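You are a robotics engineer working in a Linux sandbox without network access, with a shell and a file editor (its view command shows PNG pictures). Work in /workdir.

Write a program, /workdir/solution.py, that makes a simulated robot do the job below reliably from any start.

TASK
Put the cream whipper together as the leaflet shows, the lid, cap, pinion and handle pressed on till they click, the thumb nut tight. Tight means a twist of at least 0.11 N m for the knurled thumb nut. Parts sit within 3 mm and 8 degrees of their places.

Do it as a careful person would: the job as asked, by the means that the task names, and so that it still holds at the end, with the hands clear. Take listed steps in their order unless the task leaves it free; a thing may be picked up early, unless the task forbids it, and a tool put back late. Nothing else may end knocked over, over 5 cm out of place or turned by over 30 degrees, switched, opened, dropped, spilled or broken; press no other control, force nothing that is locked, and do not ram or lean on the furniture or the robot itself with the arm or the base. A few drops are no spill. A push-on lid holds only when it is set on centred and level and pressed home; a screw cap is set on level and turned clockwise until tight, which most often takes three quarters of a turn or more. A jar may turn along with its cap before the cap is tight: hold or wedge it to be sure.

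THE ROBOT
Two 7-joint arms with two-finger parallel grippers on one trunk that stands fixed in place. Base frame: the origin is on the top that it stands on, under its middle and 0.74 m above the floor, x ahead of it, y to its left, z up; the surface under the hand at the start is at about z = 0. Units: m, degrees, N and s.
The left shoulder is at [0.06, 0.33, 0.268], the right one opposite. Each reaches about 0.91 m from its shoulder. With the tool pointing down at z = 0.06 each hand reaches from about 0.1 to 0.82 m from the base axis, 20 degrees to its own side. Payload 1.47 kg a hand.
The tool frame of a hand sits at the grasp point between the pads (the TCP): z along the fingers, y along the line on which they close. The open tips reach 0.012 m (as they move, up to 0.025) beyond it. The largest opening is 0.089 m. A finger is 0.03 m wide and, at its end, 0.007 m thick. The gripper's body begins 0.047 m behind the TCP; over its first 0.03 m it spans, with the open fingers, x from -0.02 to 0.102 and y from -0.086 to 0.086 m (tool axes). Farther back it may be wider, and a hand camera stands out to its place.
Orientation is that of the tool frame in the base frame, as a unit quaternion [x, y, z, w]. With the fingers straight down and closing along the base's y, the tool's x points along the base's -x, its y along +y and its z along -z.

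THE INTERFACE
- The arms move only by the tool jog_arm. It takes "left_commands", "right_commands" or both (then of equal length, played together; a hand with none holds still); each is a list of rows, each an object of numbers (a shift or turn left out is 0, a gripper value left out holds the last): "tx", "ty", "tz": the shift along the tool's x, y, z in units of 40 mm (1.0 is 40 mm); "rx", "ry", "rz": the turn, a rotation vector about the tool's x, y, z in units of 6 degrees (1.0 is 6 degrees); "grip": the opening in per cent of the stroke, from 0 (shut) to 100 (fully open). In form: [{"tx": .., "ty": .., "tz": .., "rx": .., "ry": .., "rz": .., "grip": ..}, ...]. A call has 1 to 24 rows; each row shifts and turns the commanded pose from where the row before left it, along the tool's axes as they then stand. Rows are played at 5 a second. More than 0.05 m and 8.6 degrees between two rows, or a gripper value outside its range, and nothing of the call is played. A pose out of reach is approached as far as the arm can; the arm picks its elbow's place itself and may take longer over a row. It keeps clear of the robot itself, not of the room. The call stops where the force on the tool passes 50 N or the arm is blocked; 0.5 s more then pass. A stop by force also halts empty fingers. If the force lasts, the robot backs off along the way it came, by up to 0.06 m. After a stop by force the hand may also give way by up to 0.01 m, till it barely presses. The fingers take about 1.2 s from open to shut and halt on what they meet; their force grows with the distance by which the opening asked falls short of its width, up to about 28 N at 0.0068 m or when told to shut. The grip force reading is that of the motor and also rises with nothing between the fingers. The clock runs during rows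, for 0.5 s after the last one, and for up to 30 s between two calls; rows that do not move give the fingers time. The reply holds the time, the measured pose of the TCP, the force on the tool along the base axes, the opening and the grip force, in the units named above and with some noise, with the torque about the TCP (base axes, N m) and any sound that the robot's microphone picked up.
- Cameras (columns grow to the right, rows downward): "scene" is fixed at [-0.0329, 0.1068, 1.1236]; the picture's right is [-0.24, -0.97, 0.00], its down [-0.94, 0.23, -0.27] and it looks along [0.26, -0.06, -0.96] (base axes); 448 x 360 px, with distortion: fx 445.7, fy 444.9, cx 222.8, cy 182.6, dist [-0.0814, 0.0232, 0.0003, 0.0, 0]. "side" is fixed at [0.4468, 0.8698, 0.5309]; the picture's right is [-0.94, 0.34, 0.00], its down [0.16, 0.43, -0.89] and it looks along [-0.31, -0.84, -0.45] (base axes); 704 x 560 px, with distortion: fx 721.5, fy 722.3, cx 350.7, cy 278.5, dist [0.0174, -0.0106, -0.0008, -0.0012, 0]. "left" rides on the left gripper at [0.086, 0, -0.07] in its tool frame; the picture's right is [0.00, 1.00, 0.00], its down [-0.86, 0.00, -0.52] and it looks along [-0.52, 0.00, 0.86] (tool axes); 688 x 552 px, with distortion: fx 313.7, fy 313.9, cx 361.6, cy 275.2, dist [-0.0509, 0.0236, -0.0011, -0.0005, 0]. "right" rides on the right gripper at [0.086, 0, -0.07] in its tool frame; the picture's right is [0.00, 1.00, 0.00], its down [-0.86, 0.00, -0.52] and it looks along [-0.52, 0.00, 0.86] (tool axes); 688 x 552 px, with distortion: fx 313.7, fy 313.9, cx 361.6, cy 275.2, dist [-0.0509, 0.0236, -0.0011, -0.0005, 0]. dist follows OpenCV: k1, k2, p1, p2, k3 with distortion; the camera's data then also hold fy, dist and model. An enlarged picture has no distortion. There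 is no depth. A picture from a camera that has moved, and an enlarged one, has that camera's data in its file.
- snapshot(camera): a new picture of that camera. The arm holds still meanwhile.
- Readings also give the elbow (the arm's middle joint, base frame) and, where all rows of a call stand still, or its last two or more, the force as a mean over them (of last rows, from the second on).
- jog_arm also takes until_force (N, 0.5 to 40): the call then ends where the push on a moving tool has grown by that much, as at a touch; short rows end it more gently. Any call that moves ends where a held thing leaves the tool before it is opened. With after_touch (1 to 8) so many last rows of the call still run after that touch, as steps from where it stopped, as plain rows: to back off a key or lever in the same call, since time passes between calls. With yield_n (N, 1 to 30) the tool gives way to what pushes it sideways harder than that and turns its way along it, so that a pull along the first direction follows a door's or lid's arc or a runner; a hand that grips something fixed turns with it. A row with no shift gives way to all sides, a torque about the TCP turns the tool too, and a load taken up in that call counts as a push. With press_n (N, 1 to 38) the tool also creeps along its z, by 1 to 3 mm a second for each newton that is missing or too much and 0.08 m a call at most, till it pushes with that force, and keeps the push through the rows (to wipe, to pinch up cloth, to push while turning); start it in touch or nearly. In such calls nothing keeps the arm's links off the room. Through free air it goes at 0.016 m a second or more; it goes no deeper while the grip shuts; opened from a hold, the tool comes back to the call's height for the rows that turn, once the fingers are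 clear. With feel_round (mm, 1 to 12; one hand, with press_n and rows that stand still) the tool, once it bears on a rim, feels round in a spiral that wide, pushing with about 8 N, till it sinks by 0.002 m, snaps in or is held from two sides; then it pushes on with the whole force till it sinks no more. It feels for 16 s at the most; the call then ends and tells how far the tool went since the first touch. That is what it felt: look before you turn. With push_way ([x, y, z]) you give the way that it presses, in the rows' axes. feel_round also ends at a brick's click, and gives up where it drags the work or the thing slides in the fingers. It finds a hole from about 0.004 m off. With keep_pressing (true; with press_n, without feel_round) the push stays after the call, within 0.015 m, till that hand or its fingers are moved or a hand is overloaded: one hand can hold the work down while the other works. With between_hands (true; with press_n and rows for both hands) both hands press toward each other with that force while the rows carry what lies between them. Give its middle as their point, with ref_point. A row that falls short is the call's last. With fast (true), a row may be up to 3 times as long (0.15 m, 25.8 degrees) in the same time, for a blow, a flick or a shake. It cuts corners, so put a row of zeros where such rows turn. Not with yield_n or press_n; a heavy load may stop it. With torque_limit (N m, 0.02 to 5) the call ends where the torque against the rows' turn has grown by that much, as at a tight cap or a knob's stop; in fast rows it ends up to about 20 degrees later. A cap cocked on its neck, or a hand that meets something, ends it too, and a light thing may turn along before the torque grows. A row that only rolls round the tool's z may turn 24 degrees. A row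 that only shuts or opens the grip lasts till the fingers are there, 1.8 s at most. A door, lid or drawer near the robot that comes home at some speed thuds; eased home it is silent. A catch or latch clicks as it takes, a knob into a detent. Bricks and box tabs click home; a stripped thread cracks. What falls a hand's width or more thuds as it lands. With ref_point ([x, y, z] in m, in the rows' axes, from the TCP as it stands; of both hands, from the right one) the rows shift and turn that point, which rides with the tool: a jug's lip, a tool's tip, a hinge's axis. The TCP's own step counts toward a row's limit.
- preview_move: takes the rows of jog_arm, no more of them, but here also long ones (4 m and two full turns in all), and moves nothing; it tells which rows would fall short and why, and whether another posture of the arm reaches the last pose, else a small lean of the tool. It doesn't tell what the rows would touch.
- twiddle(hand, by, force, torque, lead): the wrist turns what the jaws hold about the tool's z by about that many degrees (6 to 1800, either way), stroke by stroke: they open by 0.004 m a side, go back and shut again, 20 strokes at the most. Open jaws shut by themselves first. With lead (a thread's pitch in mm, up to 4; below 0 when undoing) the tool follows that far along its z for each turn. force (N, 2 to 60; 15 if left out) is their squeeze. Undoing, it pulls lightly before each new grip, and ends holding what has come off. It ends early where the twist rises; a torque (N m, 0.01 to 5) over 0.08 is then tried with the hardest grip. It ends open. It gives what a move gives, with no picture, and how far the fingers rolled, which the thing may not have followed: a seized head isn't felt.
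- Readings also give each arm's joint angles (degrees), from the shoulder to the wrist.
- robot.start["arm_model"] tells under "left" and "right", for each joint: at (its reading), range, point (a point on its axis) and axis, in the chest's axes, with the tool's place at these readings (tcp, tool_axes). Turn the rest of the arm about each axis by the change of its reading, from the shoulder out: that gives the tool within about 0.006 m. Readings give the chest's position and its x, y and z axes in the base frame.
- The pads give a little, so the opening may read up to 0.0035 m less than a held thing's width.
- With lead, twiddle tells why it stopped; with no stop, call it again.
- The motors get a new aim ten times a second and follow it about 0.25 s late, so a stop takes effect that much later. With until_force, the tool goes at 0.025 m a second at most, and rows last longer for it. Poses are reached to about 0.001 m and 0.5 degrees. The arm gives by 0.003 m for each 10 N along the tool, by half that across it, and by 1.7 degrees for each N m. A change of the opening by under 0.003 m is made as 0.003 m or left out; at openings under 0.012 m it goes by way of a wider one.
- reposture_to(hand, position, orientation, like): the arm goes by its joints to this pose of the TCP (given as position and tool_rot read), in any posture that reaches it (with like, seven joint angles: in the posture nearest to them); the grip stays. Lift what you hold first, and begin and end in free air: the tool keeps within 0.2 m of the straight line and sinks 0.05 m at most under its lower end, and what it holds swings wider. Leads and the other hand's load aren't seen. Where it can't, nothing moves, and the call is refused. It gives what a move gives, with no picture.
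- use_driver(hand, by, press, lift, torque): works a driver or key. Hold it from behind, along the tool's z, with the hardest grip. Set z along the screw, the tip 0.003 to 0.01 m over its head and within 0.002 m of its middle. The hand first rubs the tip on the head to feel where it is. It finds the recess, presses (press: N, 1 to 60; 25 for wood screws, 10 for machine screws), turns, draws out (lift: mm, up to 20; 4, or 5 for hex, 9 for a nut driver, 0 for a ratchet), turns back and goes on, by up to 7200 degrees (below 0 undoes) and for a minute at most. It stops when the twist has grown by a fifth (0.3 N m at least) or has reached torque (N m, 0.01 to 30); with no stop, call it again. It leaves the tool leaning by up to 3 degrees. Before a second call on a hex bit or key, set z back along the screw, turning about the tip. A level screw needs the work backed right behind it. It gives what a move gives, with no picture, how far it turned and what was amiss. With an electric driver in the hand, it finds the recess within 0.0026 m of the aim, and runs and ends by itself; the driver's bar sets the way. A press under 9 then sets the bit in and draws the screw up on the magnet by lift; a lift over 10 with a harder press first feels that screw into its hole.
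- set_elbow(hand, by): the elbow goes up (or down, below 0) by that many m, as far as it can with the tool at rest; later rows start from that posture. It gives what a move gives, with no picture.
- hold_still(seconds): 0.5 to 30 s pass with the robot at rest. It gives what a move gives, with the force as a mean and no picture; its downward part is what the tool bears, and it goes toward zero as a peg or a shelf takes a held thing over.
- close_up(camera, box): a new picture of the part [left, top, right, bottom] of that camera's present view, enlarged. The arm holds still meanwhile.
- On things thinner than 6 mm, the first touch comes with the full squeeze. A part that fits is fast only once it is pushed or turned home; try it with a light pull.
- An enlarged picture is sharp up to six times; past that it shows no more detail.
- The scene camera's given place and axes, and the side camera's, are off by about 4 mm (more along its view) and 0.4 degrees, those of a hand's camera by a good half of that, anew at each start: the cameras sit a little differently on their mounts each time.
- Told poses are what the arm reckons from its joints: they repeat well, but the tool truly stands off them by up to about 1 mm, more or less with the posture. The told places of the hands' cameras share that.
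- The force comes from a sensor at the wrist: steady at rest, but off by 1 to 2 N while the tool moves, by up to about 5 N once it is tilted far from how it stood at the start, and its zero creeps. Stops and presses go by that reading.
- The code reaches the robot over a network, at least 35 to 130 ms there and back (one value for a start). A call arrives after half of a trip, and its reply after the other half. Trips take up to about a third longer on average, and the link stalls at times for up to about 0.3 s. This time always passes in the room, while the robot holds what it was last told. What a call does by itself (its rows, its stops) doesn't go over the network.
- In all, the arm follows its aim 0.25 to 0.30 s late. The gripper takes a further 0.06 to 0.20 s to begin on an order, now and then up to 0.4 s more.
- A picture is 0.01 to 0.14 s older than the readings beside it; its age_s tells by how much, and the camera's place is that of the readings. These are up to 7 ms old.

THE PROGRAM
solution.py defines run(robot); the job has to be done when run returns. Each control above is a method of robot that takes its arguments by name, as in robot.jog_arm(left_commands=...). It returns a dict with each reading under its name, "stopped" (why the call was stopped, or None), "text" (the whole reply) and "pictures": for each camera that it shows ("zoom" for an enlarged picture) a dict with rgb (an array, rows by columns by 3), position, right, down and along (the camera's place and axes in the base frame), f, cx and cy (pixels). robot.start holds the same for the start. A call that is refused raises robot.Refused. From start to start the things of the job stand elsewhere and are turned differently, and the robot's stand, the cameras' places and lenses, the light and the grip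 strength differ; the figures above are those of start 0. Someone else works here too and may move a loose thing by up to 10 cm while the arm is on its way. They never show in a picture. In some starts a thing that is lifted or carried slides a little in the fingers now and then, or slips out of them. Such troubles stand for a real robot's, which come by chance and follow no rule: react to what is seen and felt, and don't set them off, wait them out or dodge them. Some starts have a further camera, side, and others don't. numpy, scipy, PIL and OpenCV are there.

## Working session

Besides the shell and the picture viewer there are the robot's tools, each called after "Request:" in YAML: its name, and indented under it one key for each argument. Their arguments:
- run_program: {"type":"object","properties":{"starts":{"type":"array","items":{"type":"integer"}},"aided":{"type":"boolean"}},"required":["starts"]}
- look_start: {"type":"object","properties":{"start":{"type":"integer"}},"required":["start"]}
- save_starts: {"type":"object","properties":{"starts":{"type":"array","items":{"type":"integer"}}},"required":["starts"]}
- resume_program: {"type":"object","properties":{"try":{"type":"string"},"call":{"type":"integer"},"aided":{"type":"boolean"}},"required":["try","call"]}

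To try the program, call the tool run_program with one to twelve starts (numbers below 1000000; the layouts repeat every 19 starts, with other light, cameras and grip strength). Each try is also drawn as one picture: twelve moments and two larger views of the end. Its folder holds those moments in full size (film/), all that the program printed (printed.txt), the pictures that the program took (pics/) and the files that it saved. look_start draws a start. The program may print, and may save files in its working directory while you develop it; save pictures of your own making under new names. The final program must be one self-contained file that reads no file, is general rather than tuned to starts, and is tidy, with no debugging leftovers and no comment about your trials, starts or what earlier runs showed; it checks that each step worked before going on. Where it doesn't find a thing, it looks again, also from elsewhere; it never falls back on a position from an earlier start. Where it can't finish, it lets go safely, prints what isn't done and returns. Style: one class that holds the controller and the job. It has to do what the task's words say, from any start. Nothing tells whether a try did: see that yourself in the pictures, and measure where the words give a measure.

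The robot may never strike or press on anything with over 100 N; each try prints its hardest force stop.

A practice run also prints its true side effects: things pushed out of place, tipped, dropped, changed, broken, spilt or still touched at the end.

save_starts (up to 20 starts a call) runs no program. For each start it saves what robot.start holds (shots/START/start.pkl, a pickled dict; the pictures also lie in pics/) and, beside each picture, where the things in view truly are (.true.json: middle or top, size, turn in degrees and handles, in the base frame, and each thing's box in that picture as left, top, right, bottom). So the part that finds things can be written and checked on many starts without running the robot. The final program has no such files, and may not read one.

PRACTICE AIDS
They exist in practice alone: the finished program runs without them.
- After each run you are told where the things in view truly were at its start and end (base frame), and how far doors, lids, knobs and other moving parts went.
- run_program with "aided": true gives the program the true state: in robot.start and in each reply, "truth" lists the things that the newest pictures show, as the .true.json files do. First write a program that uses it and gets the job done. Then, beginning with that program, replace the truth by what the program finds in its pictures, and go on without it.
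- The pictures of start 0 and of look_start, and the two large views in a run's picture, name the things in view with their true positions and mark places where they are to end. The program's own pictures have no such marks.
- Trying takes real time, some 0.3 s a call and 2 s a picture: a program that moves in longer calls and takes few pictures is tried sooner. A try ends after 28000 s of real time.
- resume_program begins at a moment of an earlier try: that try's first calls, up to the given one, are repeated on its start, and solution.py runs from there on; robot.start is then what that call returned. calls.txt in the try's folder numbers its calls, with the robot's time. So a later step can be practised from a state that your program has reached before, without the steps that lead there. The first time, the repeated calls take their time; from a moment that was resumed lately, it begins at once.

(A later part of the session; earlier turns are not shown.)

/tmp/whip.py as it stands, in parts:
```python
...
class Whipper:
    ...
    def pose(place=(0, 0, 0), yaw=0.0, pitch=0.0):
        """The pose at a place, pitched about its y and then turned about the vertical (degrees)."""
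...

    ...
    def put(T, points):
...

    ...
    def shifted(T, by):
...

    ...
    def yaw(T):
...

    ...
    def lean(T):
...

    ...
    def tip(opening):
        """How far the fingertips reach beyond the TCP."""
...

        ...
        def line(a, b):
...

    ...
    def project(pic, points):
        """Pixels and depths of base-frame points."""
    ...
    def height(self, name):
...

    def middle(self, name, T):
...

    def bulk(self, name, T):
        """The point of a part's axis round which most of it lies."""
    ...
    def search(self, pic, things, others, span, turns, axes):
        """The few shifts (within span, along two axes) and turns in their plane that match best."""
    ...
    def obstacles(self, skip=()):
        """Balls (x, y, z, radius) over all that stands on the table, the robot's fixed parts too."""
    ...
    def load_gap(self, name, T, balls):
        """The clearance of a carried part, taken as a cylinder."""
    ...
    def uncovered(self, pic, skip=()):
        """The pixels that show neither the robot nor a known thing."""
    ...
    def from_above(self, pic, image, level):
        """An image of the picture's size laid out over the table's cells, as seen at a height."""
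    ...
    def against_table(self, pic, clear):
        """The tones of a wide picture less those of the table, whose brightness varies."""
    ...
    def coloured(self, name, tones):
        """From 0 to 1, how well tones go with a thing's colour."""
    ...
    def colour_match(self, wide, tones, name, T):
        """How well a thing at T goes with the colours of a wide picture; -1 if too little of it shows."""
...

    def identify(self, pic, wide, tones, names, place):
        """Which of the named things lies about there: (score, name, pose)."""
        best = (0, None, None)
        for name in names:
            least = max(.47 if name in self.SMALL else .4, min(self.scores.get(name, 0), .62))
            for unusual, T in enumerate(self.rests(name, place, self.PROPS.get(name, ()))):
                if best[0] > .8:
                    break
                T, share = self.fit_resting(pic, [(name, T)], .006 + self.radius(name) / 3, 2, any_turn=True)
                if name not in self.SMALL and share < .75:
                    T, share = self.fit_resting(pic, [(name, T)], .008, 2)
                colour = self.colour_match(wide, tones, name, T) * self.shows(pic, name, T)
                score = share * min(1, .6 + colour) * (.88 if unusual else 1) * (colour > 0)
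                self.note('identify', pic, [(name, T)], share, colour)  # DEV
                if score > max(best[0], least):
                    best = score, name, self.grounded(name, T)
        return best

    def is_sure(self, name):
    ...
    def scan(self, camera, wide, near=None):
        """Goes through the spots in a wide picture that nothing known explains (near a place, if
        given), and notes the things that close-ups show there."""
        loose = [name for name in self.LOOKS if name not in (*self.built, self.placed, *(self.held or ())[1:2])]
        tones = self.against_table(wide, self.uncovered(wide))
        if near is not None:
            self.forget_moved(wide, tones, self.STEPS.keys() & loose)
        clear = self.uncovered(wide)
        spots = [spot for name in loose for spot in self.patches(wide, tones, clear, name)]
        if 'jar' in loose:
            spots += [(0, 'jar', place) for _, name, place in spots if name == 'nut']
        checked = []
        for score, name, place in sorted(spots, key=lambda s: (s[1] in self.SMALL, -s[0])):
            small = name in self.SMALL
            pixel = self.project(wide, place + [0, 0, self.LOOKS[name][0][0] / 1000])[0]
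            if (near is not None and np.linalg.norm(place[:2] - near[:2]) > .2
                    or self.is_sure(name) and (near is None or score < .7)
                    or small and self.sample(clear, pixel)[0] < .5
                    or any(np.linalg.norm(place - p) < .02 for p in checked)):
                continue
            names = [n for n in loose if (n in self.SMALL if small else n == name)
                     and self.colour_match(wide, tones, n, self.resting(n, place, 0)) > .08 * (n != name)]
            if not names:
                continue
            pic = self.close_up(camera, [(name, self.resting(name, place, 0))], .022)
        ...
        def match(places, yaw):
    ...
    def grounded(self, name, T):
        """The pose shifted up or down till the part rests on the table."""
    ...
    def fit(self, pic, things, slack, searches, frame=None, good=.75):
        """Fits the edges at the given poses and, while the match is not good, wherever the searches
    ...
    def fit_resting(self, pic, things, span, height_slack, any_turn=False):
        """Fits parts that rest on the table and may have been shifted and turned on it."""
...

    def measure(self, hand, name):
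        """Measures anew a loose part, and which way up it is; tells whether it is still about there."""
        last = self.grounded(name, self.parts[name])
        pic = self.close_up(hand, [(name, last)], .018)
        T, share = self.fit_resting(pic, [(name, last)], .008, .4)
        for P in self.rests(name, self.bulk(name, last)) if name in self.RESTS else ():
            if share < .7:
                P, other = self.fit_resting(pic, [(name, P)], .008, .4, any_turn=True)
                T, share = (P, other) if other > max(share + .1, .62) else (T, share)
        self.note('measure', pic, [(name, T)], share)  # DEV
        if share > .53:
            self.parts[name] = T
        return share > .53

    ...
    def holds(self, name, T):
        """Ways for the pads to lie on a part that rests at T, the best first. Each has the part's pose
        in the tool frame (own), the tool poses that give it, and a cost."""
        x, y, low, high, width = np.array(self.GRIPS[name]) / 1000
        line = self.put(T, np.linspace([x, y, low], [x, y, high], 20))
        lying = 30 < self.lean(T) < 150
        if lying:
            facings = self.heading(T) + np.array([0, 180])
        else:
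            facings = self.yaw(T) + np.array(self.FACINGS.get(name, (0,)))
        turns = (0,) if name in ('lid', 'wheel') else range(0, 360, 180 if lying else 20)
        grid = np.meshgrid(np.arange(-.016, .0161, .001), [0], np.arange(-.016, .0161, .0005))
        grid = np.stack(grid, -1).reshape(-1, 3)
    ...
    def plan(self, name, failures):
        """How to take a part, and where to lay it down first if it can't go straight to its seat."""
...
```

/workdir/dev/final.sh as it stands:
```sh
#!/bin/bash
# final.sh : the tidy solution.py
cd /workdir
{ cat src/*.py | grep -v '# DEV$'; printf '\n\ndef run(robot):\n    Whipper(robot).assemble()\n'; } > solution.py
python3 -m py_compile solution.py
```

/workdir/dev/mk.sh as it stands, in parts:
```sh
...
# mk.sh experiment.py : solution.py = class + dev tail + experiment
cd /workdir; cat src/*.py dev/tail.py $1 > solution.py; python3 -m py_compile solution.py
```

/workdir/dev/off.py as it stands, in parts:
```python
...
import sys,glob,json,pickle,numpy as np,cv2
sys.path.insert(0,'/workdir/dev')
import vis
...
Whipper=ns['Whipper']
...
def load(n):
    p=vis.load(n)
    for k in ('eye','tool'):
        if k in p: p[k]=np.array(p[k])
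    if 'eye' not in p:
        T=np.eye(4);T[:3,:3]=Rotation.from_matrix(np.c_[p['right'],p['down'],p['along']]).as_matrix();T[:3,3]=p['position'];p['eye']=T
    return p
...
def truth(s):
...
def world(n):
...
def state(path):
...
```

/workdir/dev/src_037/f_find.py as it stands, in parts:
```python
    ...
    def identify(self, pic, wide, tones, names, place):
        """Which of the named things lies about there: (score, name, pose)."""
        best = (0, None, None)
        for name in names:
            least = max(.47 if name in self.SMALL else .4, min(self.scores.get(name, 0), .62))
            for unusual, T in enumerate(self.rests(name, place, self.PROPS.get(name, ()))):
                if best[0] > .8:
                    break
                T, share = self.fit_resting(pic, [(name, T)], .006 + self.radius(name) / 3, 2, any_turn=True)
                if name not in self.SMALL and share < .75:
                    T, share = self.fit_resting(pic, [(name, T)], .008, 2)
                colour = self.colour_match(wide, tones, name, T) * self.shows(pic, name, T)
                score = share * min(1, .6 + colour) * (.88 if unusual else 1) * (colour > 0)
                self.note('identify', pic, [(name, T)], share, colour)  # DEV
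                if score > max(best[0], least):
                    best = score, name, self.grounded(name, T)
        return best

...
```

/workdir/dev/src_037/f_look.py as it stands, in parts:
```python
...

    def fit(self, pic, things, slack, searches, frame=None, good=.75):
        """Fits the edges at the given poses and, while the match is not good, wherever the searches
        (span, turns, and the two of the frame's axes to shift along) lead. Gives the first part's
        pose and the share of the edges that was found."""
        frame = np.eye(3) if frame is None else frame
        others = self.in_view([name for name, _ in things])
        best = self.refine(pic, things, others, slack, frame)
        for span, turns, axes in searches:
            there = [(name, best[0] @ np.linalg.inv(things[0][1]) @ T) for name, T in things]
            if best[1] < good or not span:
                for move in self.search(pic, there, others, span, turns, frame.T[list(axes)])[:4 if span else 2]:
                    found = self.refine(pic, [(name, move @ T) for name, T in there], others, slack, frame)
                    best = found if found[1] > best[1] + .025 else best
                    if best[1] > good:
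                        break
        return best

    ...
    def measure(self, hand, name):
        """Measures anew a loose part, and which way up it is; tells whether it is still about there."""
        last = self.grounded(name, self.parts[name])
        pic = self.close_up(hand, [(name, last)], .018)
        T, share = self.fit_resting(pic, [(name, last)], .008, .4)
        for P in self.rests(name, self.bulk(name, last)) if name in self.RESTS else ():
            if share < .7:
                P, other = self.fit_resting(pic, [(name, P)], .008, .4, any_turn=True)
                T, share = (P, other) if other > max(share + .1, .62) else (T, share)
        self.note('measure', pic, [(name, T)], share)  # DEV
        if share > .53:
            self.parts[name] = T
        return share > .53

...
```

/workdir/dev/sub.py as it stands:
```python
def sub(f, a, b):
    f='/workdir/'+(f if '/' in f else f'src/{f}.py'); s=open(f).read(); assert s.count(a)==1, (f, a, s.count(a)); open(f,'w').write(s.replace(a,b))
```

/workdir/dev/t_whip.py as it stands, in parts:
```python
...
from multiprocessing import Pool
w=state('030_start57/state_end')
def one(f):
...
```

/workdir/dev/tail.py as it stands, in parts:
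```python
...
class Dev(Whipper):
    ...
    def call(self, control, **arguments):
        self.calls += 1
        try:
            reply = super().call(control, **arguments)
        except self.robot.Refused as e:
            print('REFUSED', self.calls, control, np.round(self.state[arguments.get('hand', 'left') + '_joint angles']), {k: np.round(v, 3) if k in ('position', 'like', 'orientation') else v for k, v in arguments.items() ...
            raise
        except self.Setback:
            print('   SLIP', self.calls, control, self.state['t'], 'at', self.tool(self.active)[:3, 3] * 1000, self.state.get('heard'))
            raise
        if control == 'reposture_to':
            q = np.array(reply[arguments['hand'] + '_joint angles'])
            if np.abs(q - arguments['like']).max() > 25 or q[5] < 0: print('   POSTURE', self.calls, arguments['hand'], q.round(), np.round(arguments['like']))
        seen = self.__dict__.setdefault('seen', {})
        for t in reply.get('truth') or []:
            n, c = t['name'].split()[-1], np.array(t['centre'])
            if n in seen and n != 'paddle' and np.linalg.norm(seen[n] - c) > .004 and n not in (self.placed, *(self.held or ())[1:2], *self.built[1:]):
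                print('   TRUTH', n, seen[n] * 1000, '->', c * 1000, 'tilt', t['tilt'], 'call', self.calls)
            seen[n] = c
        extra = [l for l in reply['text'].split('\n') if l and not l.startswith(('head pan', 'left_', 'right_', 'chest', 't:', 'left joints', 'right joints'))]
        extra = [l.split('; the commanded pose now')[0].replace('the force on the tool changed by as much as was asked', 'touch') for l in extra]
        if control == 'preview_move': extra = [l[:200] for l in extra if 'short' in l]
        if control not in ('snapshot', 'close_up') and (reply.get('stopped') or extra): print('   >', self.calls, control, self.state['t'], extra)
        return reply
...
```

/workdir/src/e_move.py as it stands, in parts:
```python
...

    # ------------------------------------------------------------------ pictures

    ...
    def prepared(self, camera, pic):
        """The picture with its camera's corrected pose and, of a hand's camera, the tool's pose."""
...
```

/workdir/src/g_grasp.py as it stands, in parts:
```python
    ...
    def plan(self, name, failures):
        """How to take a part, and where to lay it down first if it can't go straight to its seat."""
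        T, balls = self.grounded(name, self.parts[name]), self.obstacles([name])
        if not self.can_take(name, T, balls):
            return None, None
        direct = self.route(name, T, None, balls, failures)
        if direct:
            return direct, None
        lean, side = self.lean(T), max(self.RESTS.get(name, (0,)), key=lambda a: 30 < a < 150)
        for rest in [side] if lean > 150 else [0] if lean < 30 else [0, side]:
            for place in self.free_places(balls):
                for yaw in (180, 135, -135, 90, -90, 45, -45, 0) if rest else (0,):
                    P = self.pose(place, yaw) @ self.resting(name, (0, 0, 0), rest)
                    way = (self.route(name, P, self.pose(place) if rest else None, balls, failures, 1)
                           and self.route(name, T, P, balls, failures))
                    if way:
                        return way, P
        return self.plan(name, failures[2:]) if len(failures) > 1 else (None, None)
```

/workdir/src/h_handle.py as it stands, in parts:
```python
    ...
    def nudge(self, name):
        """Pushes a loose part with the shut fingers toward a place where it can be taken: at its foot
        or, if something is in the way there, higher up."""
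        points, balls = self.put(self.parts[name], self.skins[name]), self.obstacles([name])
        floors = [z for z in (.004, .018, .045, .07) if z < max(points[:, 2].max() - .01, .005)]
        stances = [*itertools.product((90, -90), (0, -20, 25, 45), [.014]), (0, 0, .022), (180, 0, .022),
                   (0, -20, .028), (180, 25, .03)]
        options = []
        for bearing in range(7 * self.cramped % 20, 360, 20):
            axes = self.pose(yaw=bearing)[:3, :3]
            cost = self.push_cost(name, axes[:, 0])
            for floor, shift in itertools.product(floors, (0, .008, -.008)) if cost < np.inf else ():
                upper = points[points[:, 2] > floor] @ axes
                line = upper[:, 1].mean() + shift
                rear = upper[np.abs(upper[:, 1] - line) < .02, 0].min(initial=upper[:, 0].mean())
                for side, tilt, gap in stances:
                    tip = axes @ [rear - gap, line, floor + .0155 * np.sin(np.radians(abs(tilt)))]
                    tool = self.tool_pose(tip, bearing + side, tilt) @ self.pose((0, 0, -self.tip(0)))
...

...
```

```bash
cd /workdir; . dev/env; L=runs/042_start215/log.txt; n=$(grep -n "LETTING" $L | head -1 | cut -d: -f1); sed -n "${n},330p" $L | grep "dasher" | cut -c1-130 | head -24; cd runs/042_start215; python3 ../../dev/ov.py /tmp/m.png 3 .55 k149_identify_dasher.png k156_identify_dasher.png k165_measure_dasher.png; ls pics | grep "left.png\|scene.png" | tr '\n' ' '
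```

```text
LETTING GO dasher on spacer truly (array([295., 172.,  66.]), 11)
Setback: the dasher was let go.
spot dasher [0.29 0.17 0.  ] 0.73 ['dasher']
k059_identify_dasher s42 at [294.52 171.59  -1.4 ] lean 0.0 yaw 83.6
k060_identify_dasher s51 at [306.01 201.27  19.94] lean 81.9 yaw 0.2
k061_identify_dasher s29 at [295.56 212.33  44.79] lean 96.4 yaw -173.7
  -> dasher 0.42
k079_measure_dasher s37 at [292.77 175.03   0.04] lean 0.0 yaw 83.8 ERR [-2.24  3.07 -4.46] tilt 11
Setback: the dasher is not where it was.
spot dasher [0.29 0.18 0.  ] 0.67 ['dasher']
k080_identify_dasher s36 at [287.69 181.16   0.23] lean 0.0 yaw 83.0
k081_identify_dasher s48 at [296.19 149.72  23.08] lean 84.7 yaw -2.8
k082_identify_dasher s26 at [322.82 170.56  37.71] lean 90.3 yaw 136.1
spot dasher [0.3  0.17 0.  ] 0.7 ['dasher']
k093_identify_dasher s25 at [293.93 170.13   0.04] lean 0.0 yaw 87.7
k094_identify_dasher s18 at [325.09 191.13  27.27] lean 88.6 yaw -163.9
k095_identify_dasher s32 at [290.18 159.33  28.67] lean 81.4 yaw 149.5
spot dasher [0.61 0.48 0.  ] 0.61 ['dasher']
k096_identify_dasher s23 at [618.85 497.33  -0.56] lean 0.0 yaw 85.0
k097_identify_dasher s23 at [586.37 479.89  25.73] lean 87.7 yaw -0.6
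k098_identify_dasher s25 at [592.37 486.86  41.7 ] lean 93.5 yaw -89.5
spot dasher [0.61 0.56 0.  ] 0.61 ['dasher']
k099_identify_dasher s21 at [615.61 570.72  -1.42] lean 0.0 yaw 93.9
k100_identify_dasher s24 at [595.17 547.07  27.51] lean 88.5 yaw 8.9
000_left.png 000_scene.png 006_left.png 027_left.png 040_left.png 141_scene.png 147_left.png 184_left.png 192_left.png 199_left.png 223_left.png 230_left.png 236_left.png 243_left.png 259_left.png 276_left.png 292_left.png 307_left.png 322_left.png 343_left.png 390_left.png 456_scene.png 462_left.png 478_left.png 485_left.png 491_left.png 498_left.png 505_left.png 511_left.png 518_left.png 541_scene.png 
```

View /tmp/m.png

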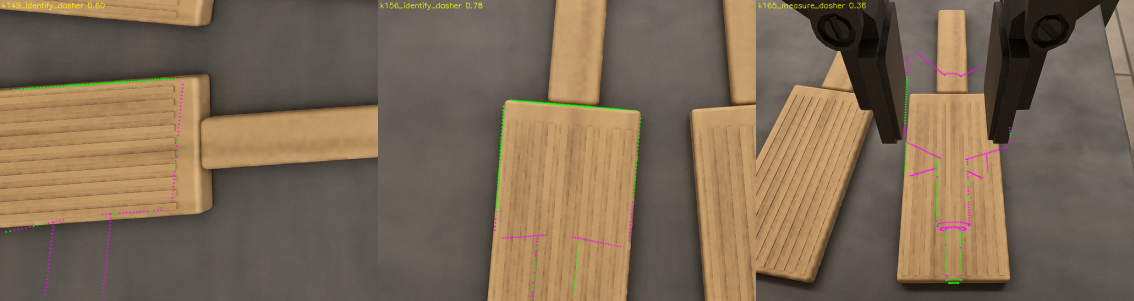

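```bash
cd /workdir; . dev/env; cat > /tmp/pd.py <<'EOF'
from off import *
ims = []
for s in range(19):
    t = truth(s); lf = t.get('leaflet')
    px = max(v['centre'][0] for k, v in t.items() if k in Whipper.STEPS or k == 'jar')
    print(s, 'leaflet', lf and lf['centre'][:2], 'max part x', px, 'dx', lf and round(lf['centre'][0] - px, 3), {k: v['centre'][:2] for k, v in t.items() if k not in Whipper.STEPS and k not in ('jar', 'leaflet')})
for s in (1, 2, 4, 6, 9, 16):
    w = world(s); st = w.robot.start
    pic = w.prepared('scene', st['pictures']['scene'])
    w.cells = np.stack(np.meshgrid(np.arange(-.1, 1, .003), np.arange(-.75, .85, .003), [0]), -1)[:, :, 0]
    im = np.ascontiguousarray(w.from_above(pic, pic['rgb'], 0)[::-1, :, ::-1])
    if w.leaflets:
        x = int((w.leaflets[0][0, 3] + .1) / .003); cv2.line(im, (x, 0), (x, 600), (0, 255, 255), 1)
    cv2.putText(im, str(s), (5, 15), 0, .5, (0, 255, 255)); ims.append(cv2.resize(im, None, fx=.56, fy=.56, interpolation=cv2.INTER_AREA))
cv2.imwrite('/tmp/m.png', np.hstack(ims))
EOF
python3 /tmp/pd.py
```

```text
0 leaflet [0.563, -0.02] max part x 0.439 dx 0.124 {}
1 leaflet [0.608, 0.083] max part x 0.458 dx 0.15 {}
2 leaflet [0.512, 0.164] max part x 0.339 dx 0.173 {}
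3 leaflet [0.663, -0.037] max part x 0.483 dx 0.18 {}
4 leaflet [0.631, 0.18] max part x 0.394 dx 0.237 {}
5 leaflet [0.663, 0.041] max part x 0.408 dx 0.255 {}
6 leaflet [0.58, -0.043] max part x 0.481 dx 0.099 {'pancheon': [0.632, -0.46]}
7 leaflet [0.673, 0.252] max part x 0.458 dx 0.215 {}
8 leaflet [0.66, 0.184] max part x 0.492 dx 0.168 {}
9 leaflet [0.647, -0.045] max part x 0.476 dx 0.171 {}
10 leaflet [0.671, -0.034] max part x 0.478 dx 0.193 {'pancheon': [0.682, -0.56]}
11 leaflet [0.625, -0.114] max part x 0.408 dx 0.217 {}
12 leaflet [0.599, -0.071] max part x 0.443 dx 0.156 {}
13 leaflet [0.668, -0.079] max part x 0.424 dx 0.244 {}
14 leaflet [0.686, -0.014] max part x 0.508 dx 0.178 {}
15 leaflet [0.621, -0.018] max part x 0.363 dx 0.258 {}
16 leaflet [0.687, 0.098] max part x 0.45 dx 0.237 {'pancheon': [0.682, -0.41]}
17 leaflet [0.584, -0.009] max part x 0.433 dx 0.151 {'pancheon': [0.632, -0.51]}
18 leaflet [0.642, 0.224] max part x 0.482 dx 0.16 {}
```

View /tmp/m.png

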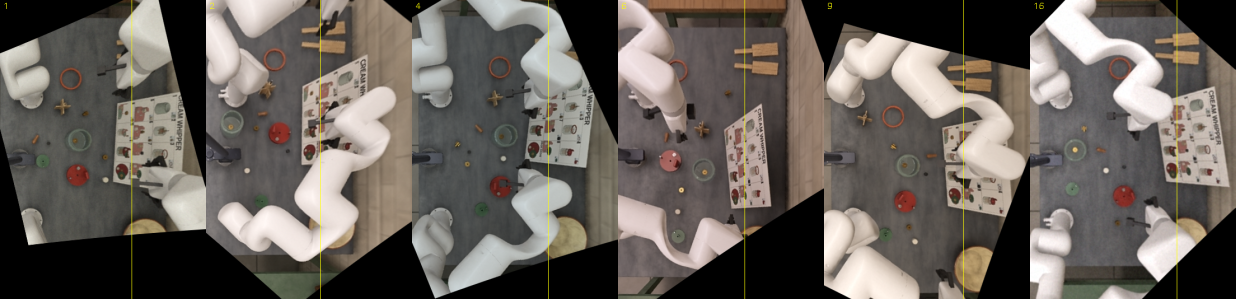

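```bash
cd /workdir; . dev/env; cat > dev/t_spill.py <<'EOF'
from off import *
import re, collections
from multiprocessing import Pool
def spill(w, wide, tones, name, T):
    pixels, depth = w.project(wide, w.put(T, w.skins[name]))
    outside = cv2.fillConvexPoly(np.ones(tones.shape[:2], np.uint8), cv2.convexHull(pixels.astype(np.int32)), 0)
    gap = cv2.distanceTransform(outside, cv2.DIST_L2, 3) * depth.mean() / wide['f']
    m = (gap > .005) & (gap < .005 + w.height(name) / 4)
    return w.coloured(name, tones[m]).mean() if m.any() else 0
def one(d):
    out = []
    w = state(d.split('/')[-1] + '/state_end'); w.held = None
    lx = w.leaflets[0][0, 3] if w.leaflets else w.leaflet[0, 3]
    if not w.leaflets: w.leaflets = [w.leaflet]
    wides = [(f, np.array(json.load(open(f))['position'])) for f in glob.glob(d + '/pics/*_left.json') + glob.glob(d + '/pics/*_right.json')]
    cache = {}
    for f in sorted(glob.glob(d + '/k*_identify_dasher.json') + glob.glob(d + '/k*_identify_handle.json')):
        j = json.load(open(f))
        if j['share'] < .4: continue
        name, T = j['things'][0]; T = np.array(T)
        num = lambda f: int(f.split('/')[-1].split('_')[0])
        g = min(wides, key=lambda x: np.linalg.norm(x[1] - j['position']))[0]
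        if g not in cache:
            wide = load(g[:-5] + '.png'); wide['eye'] = np.array(j['eye']); wide['tool'] = np.array(j['tool']); wide['opening'] = j['opening']
            w.parts = {n: np.array(P) for n, P in j['others']}
            cache[g] = wide, w.against_table(wide, w.uncovered(wide))
        wide, tones = cache[g]
        c = w.colour_match(wide, tones, name, T)
        if c <= 0: continue
        m = w.middle(name, T)
        out.append((name, 'back' if m[0] > lx - .09 and m[1] > .3 else 'front', j['share'] * min(1, .6 + c), spill(w, wide, tones, name, T), m[0] - lx, f[14:-5]))
    return out
cv2.setNumThreads(1)
R = sum(Pool(2).map(one, sorted(glob.glob('/workdir/runs/04[12]*') + glob.glob('/workdir/runs/031*')), 1), [])
for name in ('dasher', 'handle'):
    for zone in ('front', 'back'):
        r = [x for x in R if x[:2] == (name, zone) and x[2] > (.6 if zone == 'front' else .42)]
        if r: print(name, zone, len(r), 'score', np.percentile([x[2] for x in r], [0, 50, 100]), 'spill', np.percentile([x[3] for x in r], [0, 10, 50, 90, 100]), 'dx', np.percentile([x[4] for x in r], [0, 10, 50, 100]))
EOF
python3 dev/t_spill.py
```

```text
dasher front 31 score [0.75 0.87 0.9 ] spill [0.   0.   0.   0.01 0.02] dx [-0.53 -0.4  -0.28 -0.13]
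dasher back 22 score [0.44 0.6  0.81] spill [0.14 0.16 0.23 0.37 0.46] dx [-0.07 -0.07  0.07  0.11]
handle front 25 score [0.6  0.9  0.95] spill [0.   0.   0.   0.   0.03] dx [-0.58 -0.46 -0.42 -0.22]
```

```bash
cd /workdir; . dev/env; cat > /tmp/ed6.py <<'EOF'
import sys; sys.path.insert(0, '/workdir/dev')
from sub import sub
sub('f_find', '''    def identify(self, pic''', '''    def spills(self, wide, tones, name, T):
        """Whether a thing's colour goes on beyond its outline at T, so that it is something bigger."""
        pixels, depth = self.project(wide, self.put(T, self.skins[name]))
        outside = cv2.fillConvexPoly(np.ones(tones.shape[:2], np.uint8), cv2.convexHull(pixels.astype(np.int32)), 0)
        gap = cv2.distanceTransform(outside, cv2.DIST_L2, 3) * depth.mean() / wide['f']
        around = self.coloured(name, tones[(gap > .005) & (gap < .035)])
        return around.sum() > .1 * len(around)

    def identify(self, pic''')
sub('f_find', '''                    T, share = self.fit_resting(pic, [(name, T)], .008, 2)
''', '''                    T, share = self.fit_propped(pic, name, *self.fit_resting(pic, [(name, T)], .008, 2))
''')
sub('f_find', '''                if score > max(best[0], least):
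''', '''                if score > max(best[0], least) and not (name == 'dasher' and self.spills(wide, tones, name, T)):
''')
sub('f_find', '''        """Goes through the spots in a wide picture that nothing known explains (near a place, if
        given), and notes the things that close-ups show there."""
''', '''        """Goes through the spots in a wide picture that nothing known explains (near a place, if
        given), and notes the things that close-ups show there. Parts lie no farther back than the leaflet."""
''')
sub('f_find', '''        checked = []
''', '''        back, checked = max((T[0, 3] for T in self.leaflets), default=np.inf), []
''')
sub('f_find', '''                    or self.is_sure(name) and''', '''                    or place[0] > back and name != 'bowl'
                    or self.is_sure(name) and''')
sub('f_look', '''    def measure(self, hand, name):''', '''    def fit_propped(self, pic, name, T, share):
        """Where a big part matches badly as it stands at T: its fit with one side propped up, if that is good."""
        if name not in self.PERIODS or self.lean(T) > 30 or share > .7:
            return T, share
        centre, slack, fits = self.bulk(name, T), [5, 5, 2, 8, 8, 8], []
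        for way in range(0, 360, 30):
            P = self.pose(centre, way, 12) @ self.pose(yaw=self.yaw(T) - way)
            P = self.grounded(name, self.shifted(P, centre - self.bulk(name, P)))
            fits.append(self.fit(pic, [(name, P)], slack, [(.012, (-8, 0, 8), (0, 1))]))
        P = max(fits, key=lambda fit: fit[1])[0]
        P, other = self.fit(pic, [(name, P)], slack, [(0, range(0, self.PERIODS[name], 5), (0, 1))], P[:3, :3])
        return (P, other) if other > max(share + .1, .62) else (T, share)

    def measure(self, hand, name):''')
sub('f_look', '''        T, share = self.fit_resting(pic, [(name, last)], .008, .4)
''', '''        T, share = self.fit_propped(pic, name, *self.fit_resting(pic, [(name, last)], .008, .4))
''')
sub('g_grasp', '''        x, y, low, high, width = np.array(self.GRIPS[name]) / 1000
''', '''        if name in self.PERIODS and self.lean(T) < 30:
            T = self.pose(T[:3, 3] * [1, 1, 0], self.yaw(T))
        x, y, low, high, width = np.array(self.GRIPS[name]) / 1000
''')
sub('g_grasp', '''        in the tool frame (own), the tool poses that give it, and a cost."""''', '''        in the tool frame (own), the turns about its axis that it allows, and a cost. A big part that is
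        propped up is held as if it stood."""''')
EOF
python3 /tmp/ed6.py; cat > dev/t_prop.py <<'EOF'
from off import *
import re, time
from multiprocessing import Pool
w = state('042_start215/state_end'); w.held = None
def one(x):
    f, line = x
    p = load(f); name, T = p['things'][0]; T = np.array(T); w.parts = {n: np.array(P) for n, P in p['others']}
    t = time.time(); P, s = w.fit_propped(p, name, T, p['share'])
    m = re.search(r'ERR \[(.*?)\] tilt (\d+)', line)
    err = np.array(m[1].split(), float) + (w.middle(name, P) - w.middle(name, T)) * 1000 if m else ''
    return f"{f[14:-4]} {p['share']:.2f}->{s:.2f} lean {w.lean(P):.0f} yaw {w.yaw(P):.0f} true {m and m[2]} err {err} {time.time() - t:.0f}s"
jobs = []
for d in sorted(glob.glob('/workdir/runs/04[12]*')) + sorted(glob.glob('/workdir/runs/03[01]*')):
    n = 0
    for line in open(d + '/log.txt'):
        m = re.match(r'(k\d+_measure_(dasher|wheel|lid)) s(\d+) .*lean ([\d.]+)', line)
        if m and int(m[3]) <= 70 and float(m[4]) < 30 and not re.search(r'tilt 1[3-8]\d', line) and n < 9:
            n += 1
            if n % 3 == 1: jobs.append((f'{d}/{m[1]}.png', line))
jobs += [(f'/workdir/runs/042_start215/{k}_identify_dasher.png', '') for k in ('k059', 'k080', 'k093', 'k096')]
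cv2.setNumThreads(1)
print('\n'.join(Pool(2).map(one, jobs, 1)))
EOF
python3 dev/t_prop.py
```

```text
041_start214/k409_measure_wheel 0.65->0.65 lean 0 yaw 130 true 0 err [-0.3  -0.75 -0.39] 3s
041_start215/k060_measure_dasher 0.48->0.86 lean 0 yaw 102 true 0 err [ 0.49 -1.5  -0.8 ] 6s
041_start215/k239_measure_wheel 0.67->0.67 lean 0 yaw 125 true 0 err [0.66 0.18 0.05] 3s
041_start215/k246_measure_wheel 0.31->0.66 lean 15 yaw 111 true 15 err [ 0.21 -1.2   0.25] 2s
042_start209/k331_measure_wheel 0.64->0.64 lean 0 yaw -123 true 0 err [-0.02  0.73 -0.12] 3s
042_start212/k1159_measure_wheel 0.64->0.64 lean 0 yaw 14 true 0 err [-0.51  0.21 -0.26] 3s
042_start212/k1174_measure_wheel 0.27->0.71 lean 14 yaw 25 true 14 err [ 0.09 -1.78 -0.55] 3s
042_start214/k370_measure_wheel 0.65->0.65 lean 0 yaw 130 true 0 err [-0.05 -0.75 -0.19] 3s
042_start214/k490_measure_wheel 0.23->0.23 lean 0 yaw 127 true 17 err [-2.95 -1.5  -9.49] 3s
042_start214/k749_measure_wheel 0.27->0.68 lean 14 yaw 163 true 14 err [-1.51 -0.22 -0.45] 3s
042_start215/k079_measure_dasher 0.37->0.89 lean 11 yaw 84 true 11 err [-0.03  0.8  -0.61] 5s
042_start215/k330_measure_wheel 0.69->0.69 lean 0 yaw 0 true 0 err [ 0.58 -1.34 -0.16] 3s
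030_start57/k149_measure_wheel 0.65->0.65 lean 0 yaw -123 true 0 err [-0.1   0.72 -0.06] 3s
030_start59/k120_measure_wheel 0.66->0.66 lean 0 yaw 166 true 0 err [-1.59  0.47 -0.05] 3s
030_start60/k107_measure_wheel 0.69->0.69 lean 0 yaw 14 true 0 err [-1.06  0.5  -0.29] 3s
030_start61/k179_measure_wheel 0.61->0.61 lean 0 yaw 28 true 0 err [ 1.63  1.69 -0.78] 3s
030_start62/k126_measure_wheel 0.12->0.12 lean 0 yaw 131 true 0 err [ 31.25 -25.85  -0.41] 3s
030_start66/k114_measure_wheel 0.64->0.64 lean 0 yaw 67 true 0 err [ 0.06  0.91 -0.21] 3s
030_start67/k144_measure_wheel 0.69->0.69 lean 0 yaw 130 true 0 err [-0.43 -0.64 -0.08] 3s
030_start69/k135_measure_wheel 0.65->0.65 lean 0 yaw -130 true 0 err [ 0.87 -0.19 -0.28] 3s
030_start71/k108_measure_wheel 0.63->0.63 lean 0 yaw -86 true 0 err [-1.5  -0.24 -0.41] 3s
030_start72/k139_measure_wheel 0.70->0.70 lean 0 yaw -128 true 0 err [ 0.78 -1.92 -0.17] 0s
030_start74/k135_measure_wheel 0.63->0.63 lean 0 yaw 105 true 0 err [-0.45 -0.1  -0.4 ] 3s
031_start111/k126_measure_wheel 0.68->0.68 lean 0 yaw 44 true 0 err [-0.1  -0.85 -0.02] 3s
031_start77/k125_measure_wheel 0.65->0.65 lean 0 yaw -84 true 0 err [-0.3   1.37 -0.31] 3s
031_start78/k115_measure_wheel 0.63->0.63 lean 0 yaw -134 true 0 err [ 0.62  0.38 -0.14] 3s
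031_start79/k115_measure_wheel 0.63->0.63 lean 0 yaw 14 true 0 err [ 0.23  0.79 -0.22] 3s
031_start82/k144_measure_wheel 0.65->0.65 lean 0 yaw 124 true 0 err [ 0.02 -0.64 -0.54] 3s
031_start83/k066_measure_dasher 0.14->0.14 lean 0 yaw 81 true 0 err [26.18 45.45 -0.45] 5s
031_start84/k130_measure_wheel 0.62->0.62 lean 0 yaw 160 true 0 err [ 0.12 -0.63  0.07] 3s
031_start87/k151_measure_wheel 0.63->0.63 lean 0 yaw 144 true 0 err [-1.07  0.86 -0.39] 3s
031_start89/k127_measure_wheel 0.64->0.64 lean 0 yaw -152 true 0 err [ 0.18  0.14 -0.25] 3s
031_start92/k143_measure_wheel 0.66->0.66 lean 0 yaw 44 true 0 err [-0.26  0.82  0.06] 3s
042_start215/k059_identify_dasher 0.42->0.86 lean 11 yaw 84 true None err  5s
042_start215/k080_identify_dasher 0.36->0.87 lean 11 yaw 84 true None err  5s
042_start215/k093_identify_dasher 0.25->0.89 lean 11 yaw 84 true None err  5s
042_start215/k096_identify_dasher 0.23->0.23 lean 0 yaw 85 true None err  5s
```

```bash
cd /workdir; . dev/env; cat > /tmp/ed7.py <<'EOF'
import sys; sys.path.insert(0, '/workdir/dev')
from sub import sub
sub('f_look', "or self.lean(T) > 30 or share > .7:", "or self.lean(T) > 30 or share > .6:")
sub('f_look', "        return (P, other) if other > max(share + .1, .62) else (T, share)\n\n    def measure(", "        return (P, other) if other > max(share + .1, .56) else (T, share)\n\n    def measure(")
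sub('f_look', '''    def fit(self, pic, things''', '''    def settled(self, name, T):
        """The pose brought down to the table, unless it is that of a big part that lies on other things."""
        P = self.grounded(name, T)
        aloft = name not in self.SMALL and T[2, 3] > P[2, 3] + .005
        return T if aloft and self.load_gap(name, T, self.obstacles([name])) < .003 else P

    def fit(self, pic, things''')
sub('f_look', "last = self.grounded(name, self.parts[name])", "last = self.settled(name, self.parts[name])")
sub('f_find', "best = score, name, self.grounded(name, T)", "best = score, name, self.settled(name, T)")
sub('g_grasp', "T, balls = self.grounded(name, self.parts[name]), self.obstacles([name])", "T, balls = self.settled(name, self.parts[name]), self.obstacles([name])")
sub('g_grasp', "        if name in self.PERIODS and self.lean(T) < 30:\n", "        if name not in self.SMALL and self.lean(T) < 60:\n")
sub('g_grasp', '''        options = []
        for turn in hold['turns']:
            own = hold['own'] @ self.pose(yaw=-turn)
            tool = T @ np.linalg.inv(own)
            top = self.put(T, self.skins[name])[:, 2].max()
            options.append(dict(hand=hand, tool=tool, own=own, opening=self.width(name) + .014, cost=0,
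                                back=-tool[:3, 2] * np.clip(top - tool[2, 3] + .045, .05, .09)))
        return options
''', '''        options, opening = [], self.width(name) + .014
        top = self.put(T, self.skins[name])[:, 2].max()
        tips = [(x, y * (opening / 2 + .007), self.tip(opening)) for x in (-.015, .015) for y in (-1, 1)]
        for turn in hold['turns']:
            own = hold['own'] @ self.pose(yaw=-turn)
            tool = T @ np.linalg.inv(own)
            if self.put(tool, tips)[:, 2].min() > -.001:
                options.append(dict(hand=hand, tool=tool, own=own, opening=opening, cost=0,
                                    back=-tool[:3, 2] * np.clip(top - tool[2, 3] + .045, .05, .09)))
        return options
''')
sub('dev/tail.py', "l.startswith(('head pan',", "l.startswith(('stops so far', 'head pan',")
EOF
python3 /tmp/ed7.py; cat > /tmp/t7.py <<'EOF'
from off import *
import time
for path, name in (('041_start214/state_c2_2', 'ring'), ('042_start214/state_c8_2', 'ring')):
    w = state(path); t = time.time(); way, P = w.plan(name, [])
    print(path, round(w.lean(w.parts[name])), way and (way['hand'], round(way['cost'], 1)), P is not None, f'{time.time() - t:.0f}s')
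w = state('042_start215/state_c4_2'); print(w.middle('ring', w.parts['ring']) * 1000, w.lean(w.parts['ring']))
for l in open('/workdir/runs/042_start215/log.txt').read().split('LETTING GO ring')[1].split('\n')[:14]:
    if 'identify_ring' in l: print(l[:90])
w.parts['ring'] = w.shifted(w.parts['ring'], [0, 0, .04 - w.middle('ring', w.parts['ring'])[2]]); way, P = w.plan('ring', []); print(way and (way['hand'], round(way['cost'], 1)), P is not None)
EOF
python3 /tmp/t7.py; dev/final.sh; python3 dev/lint.py; dev/mk.sh dev/e19.py
```

```text
041_start214/state_c2_2 54 None False 3s
042_start214/state_c8_2 42 ('right', np.float64(3.7)) True 12s
[180.57  -5.52   3.25] 0.004511394479916448
('right', np.float64(1.1)) False
stored never read {'lost'}
undefined set()
long []
```

```bash
cd /workdir; . dev/env; awk '/LETTING GO ring/ {f=1} f && /identify_ring|measure_ring/ {print substr($0,1,125); n++} n>13 {exit}' runs/042_start215/log.txt; cd runs/042_start215;  k=$(awk '/LETTING GO ring/ {f=1} f && /identify_ring|measure_ring/ {print $1".png"; n++} n>6 {exit}' log.txt | sed -n '1p;2p;7p'); python3 ../../dev/ov.py /tmp/m.png 3 .55 $k
```

```text
k189_identify_ring s70 at [180.61  -5.62  -0.31] lean 0.0 yaw 90.0
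k190_identify_ring s91 at [174.57  -9.07  33.91] lean 24.0 yaw -90.8
k201_measure_ring s39 at [170.36  -6.77  23.2 ] lean 25.4 yaw -99.7 ERR [ -3.73   1.1  -13.86] tilt 25
k202_identify_ring s69 at [180.57  -5.52  -0.56] lean 0.0 yaw 90.0
k203_identify_ring s54 at [175.43  -6.52  20.73] lean 22.3 yaw 10.0
k204_identify_ring s66 at [176.81 -10.65  31.9 ] lean 32.0 yaw -110.3
k205_identify_ring s33 at [174.63 -10.81  44.21] lean 53.1 yaw -110.0
k206_identify_ring s21 at [184.13 -15.65  54.13] lean 69.7 yaw -130.0
k207_identify_ring s36 at [218.86  15.58  56.57] lean 80.3 yaw 69.1
k218_identify_ring s69 at [179.87  -5.98   1.7 ] lean 0.0 yaw 90.0
k219_identify_ring s63 at [177.81  -8.12  20.48] lean 24.4 yaw -51.2
k220_identify_ring s66 at [176.7  -10.66  31.87] lean 31.8 yaw -110.4
k221_identify_ring s35 at [175.15  -9.91  43.33] lean 50.8 yaw -129.9
k222_identify_ring s22 at [184.77 -15.53  53.54] lean 69.2 yaw -130.0
```

View /tmp/m.png

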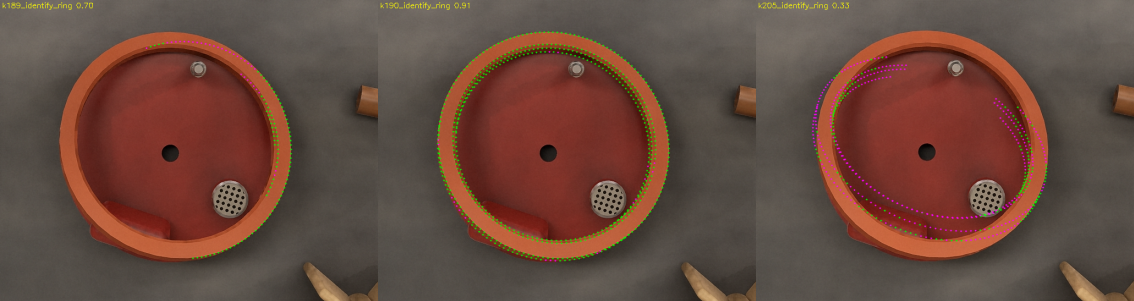

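```bash
cd /workdir; ls; ls dev dev/src 2>/dev/null | head -120; wc -l src/*.py dev/src/*.py 2>/dev/null; cat dev/final.sh dev/mk.sh dev/env
```

```text
__pycache__
dev
pics
runs
shots
solution.py
src
start0
tab.py
v
dev:
ba.py
base.py
ctx.sh
cy.sh
e1.py
e10.py
e11.py
e12.py
e13.py
e14.py
e15.py
e16.py
e17.py
e18.py
e19.py
e2.py
e3.py
e4.py
e5.py
e6.py
e7.py
e8.py
e9.py
env
final.sh
final_037.py
full.py
g_handle_old.py
lg.sh
lint.py
mk.sh
mont.py
off.py
ov.py
pl.py
refit.py
slips.py
sm.sh
src_025
src_030
src_031
src_035
src_037
sub.py
t.py
t2.py
t_arm.py
t_crank.py
t_dash.py
t_ident.py
t_leaf.py
t_load.py
t_nudge.py
t_plan.py
t_prop.py
t_rest.py
t_rest2.py
t_ring.py
t_spill.py
t_whip.py
tail.py
vis.py
   119 src/a_head.py
    32 src/a_init.py
   121 src/b_geom.py
   171 src/c_fit.py
   202 src/d_plan.py
   239 src/e_move.py
   198 src/f_find.py
   188 src/f_look.py
   169 src/g_grasp.py
   298 src/h_handle.py
   165 src/i_job.py
  1902 total
#!/bin/bash
# final.sh : the tidy solution.py
cd /workdir
{ cat src/*.py | grep -v '# DEV$'; printf '\n\ndef run(robot):\n    Whipper(robot).assemble()\n'; } > solution.py
python3 -m py_compile solution.py
#!/bin/bash
# mk.sh experiment.py : solution.py = class + dev tail + experiment
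cd /workdir; cat src/*.py dev/tail.py $1 > solution.py; python3 -m py_compile solution.py
export OMP_NUM_THREADS=1 OPENBLAS_NUM_THREADS=1 PYTHONPATH=/workdir/dev:$PYTHONPATH
```

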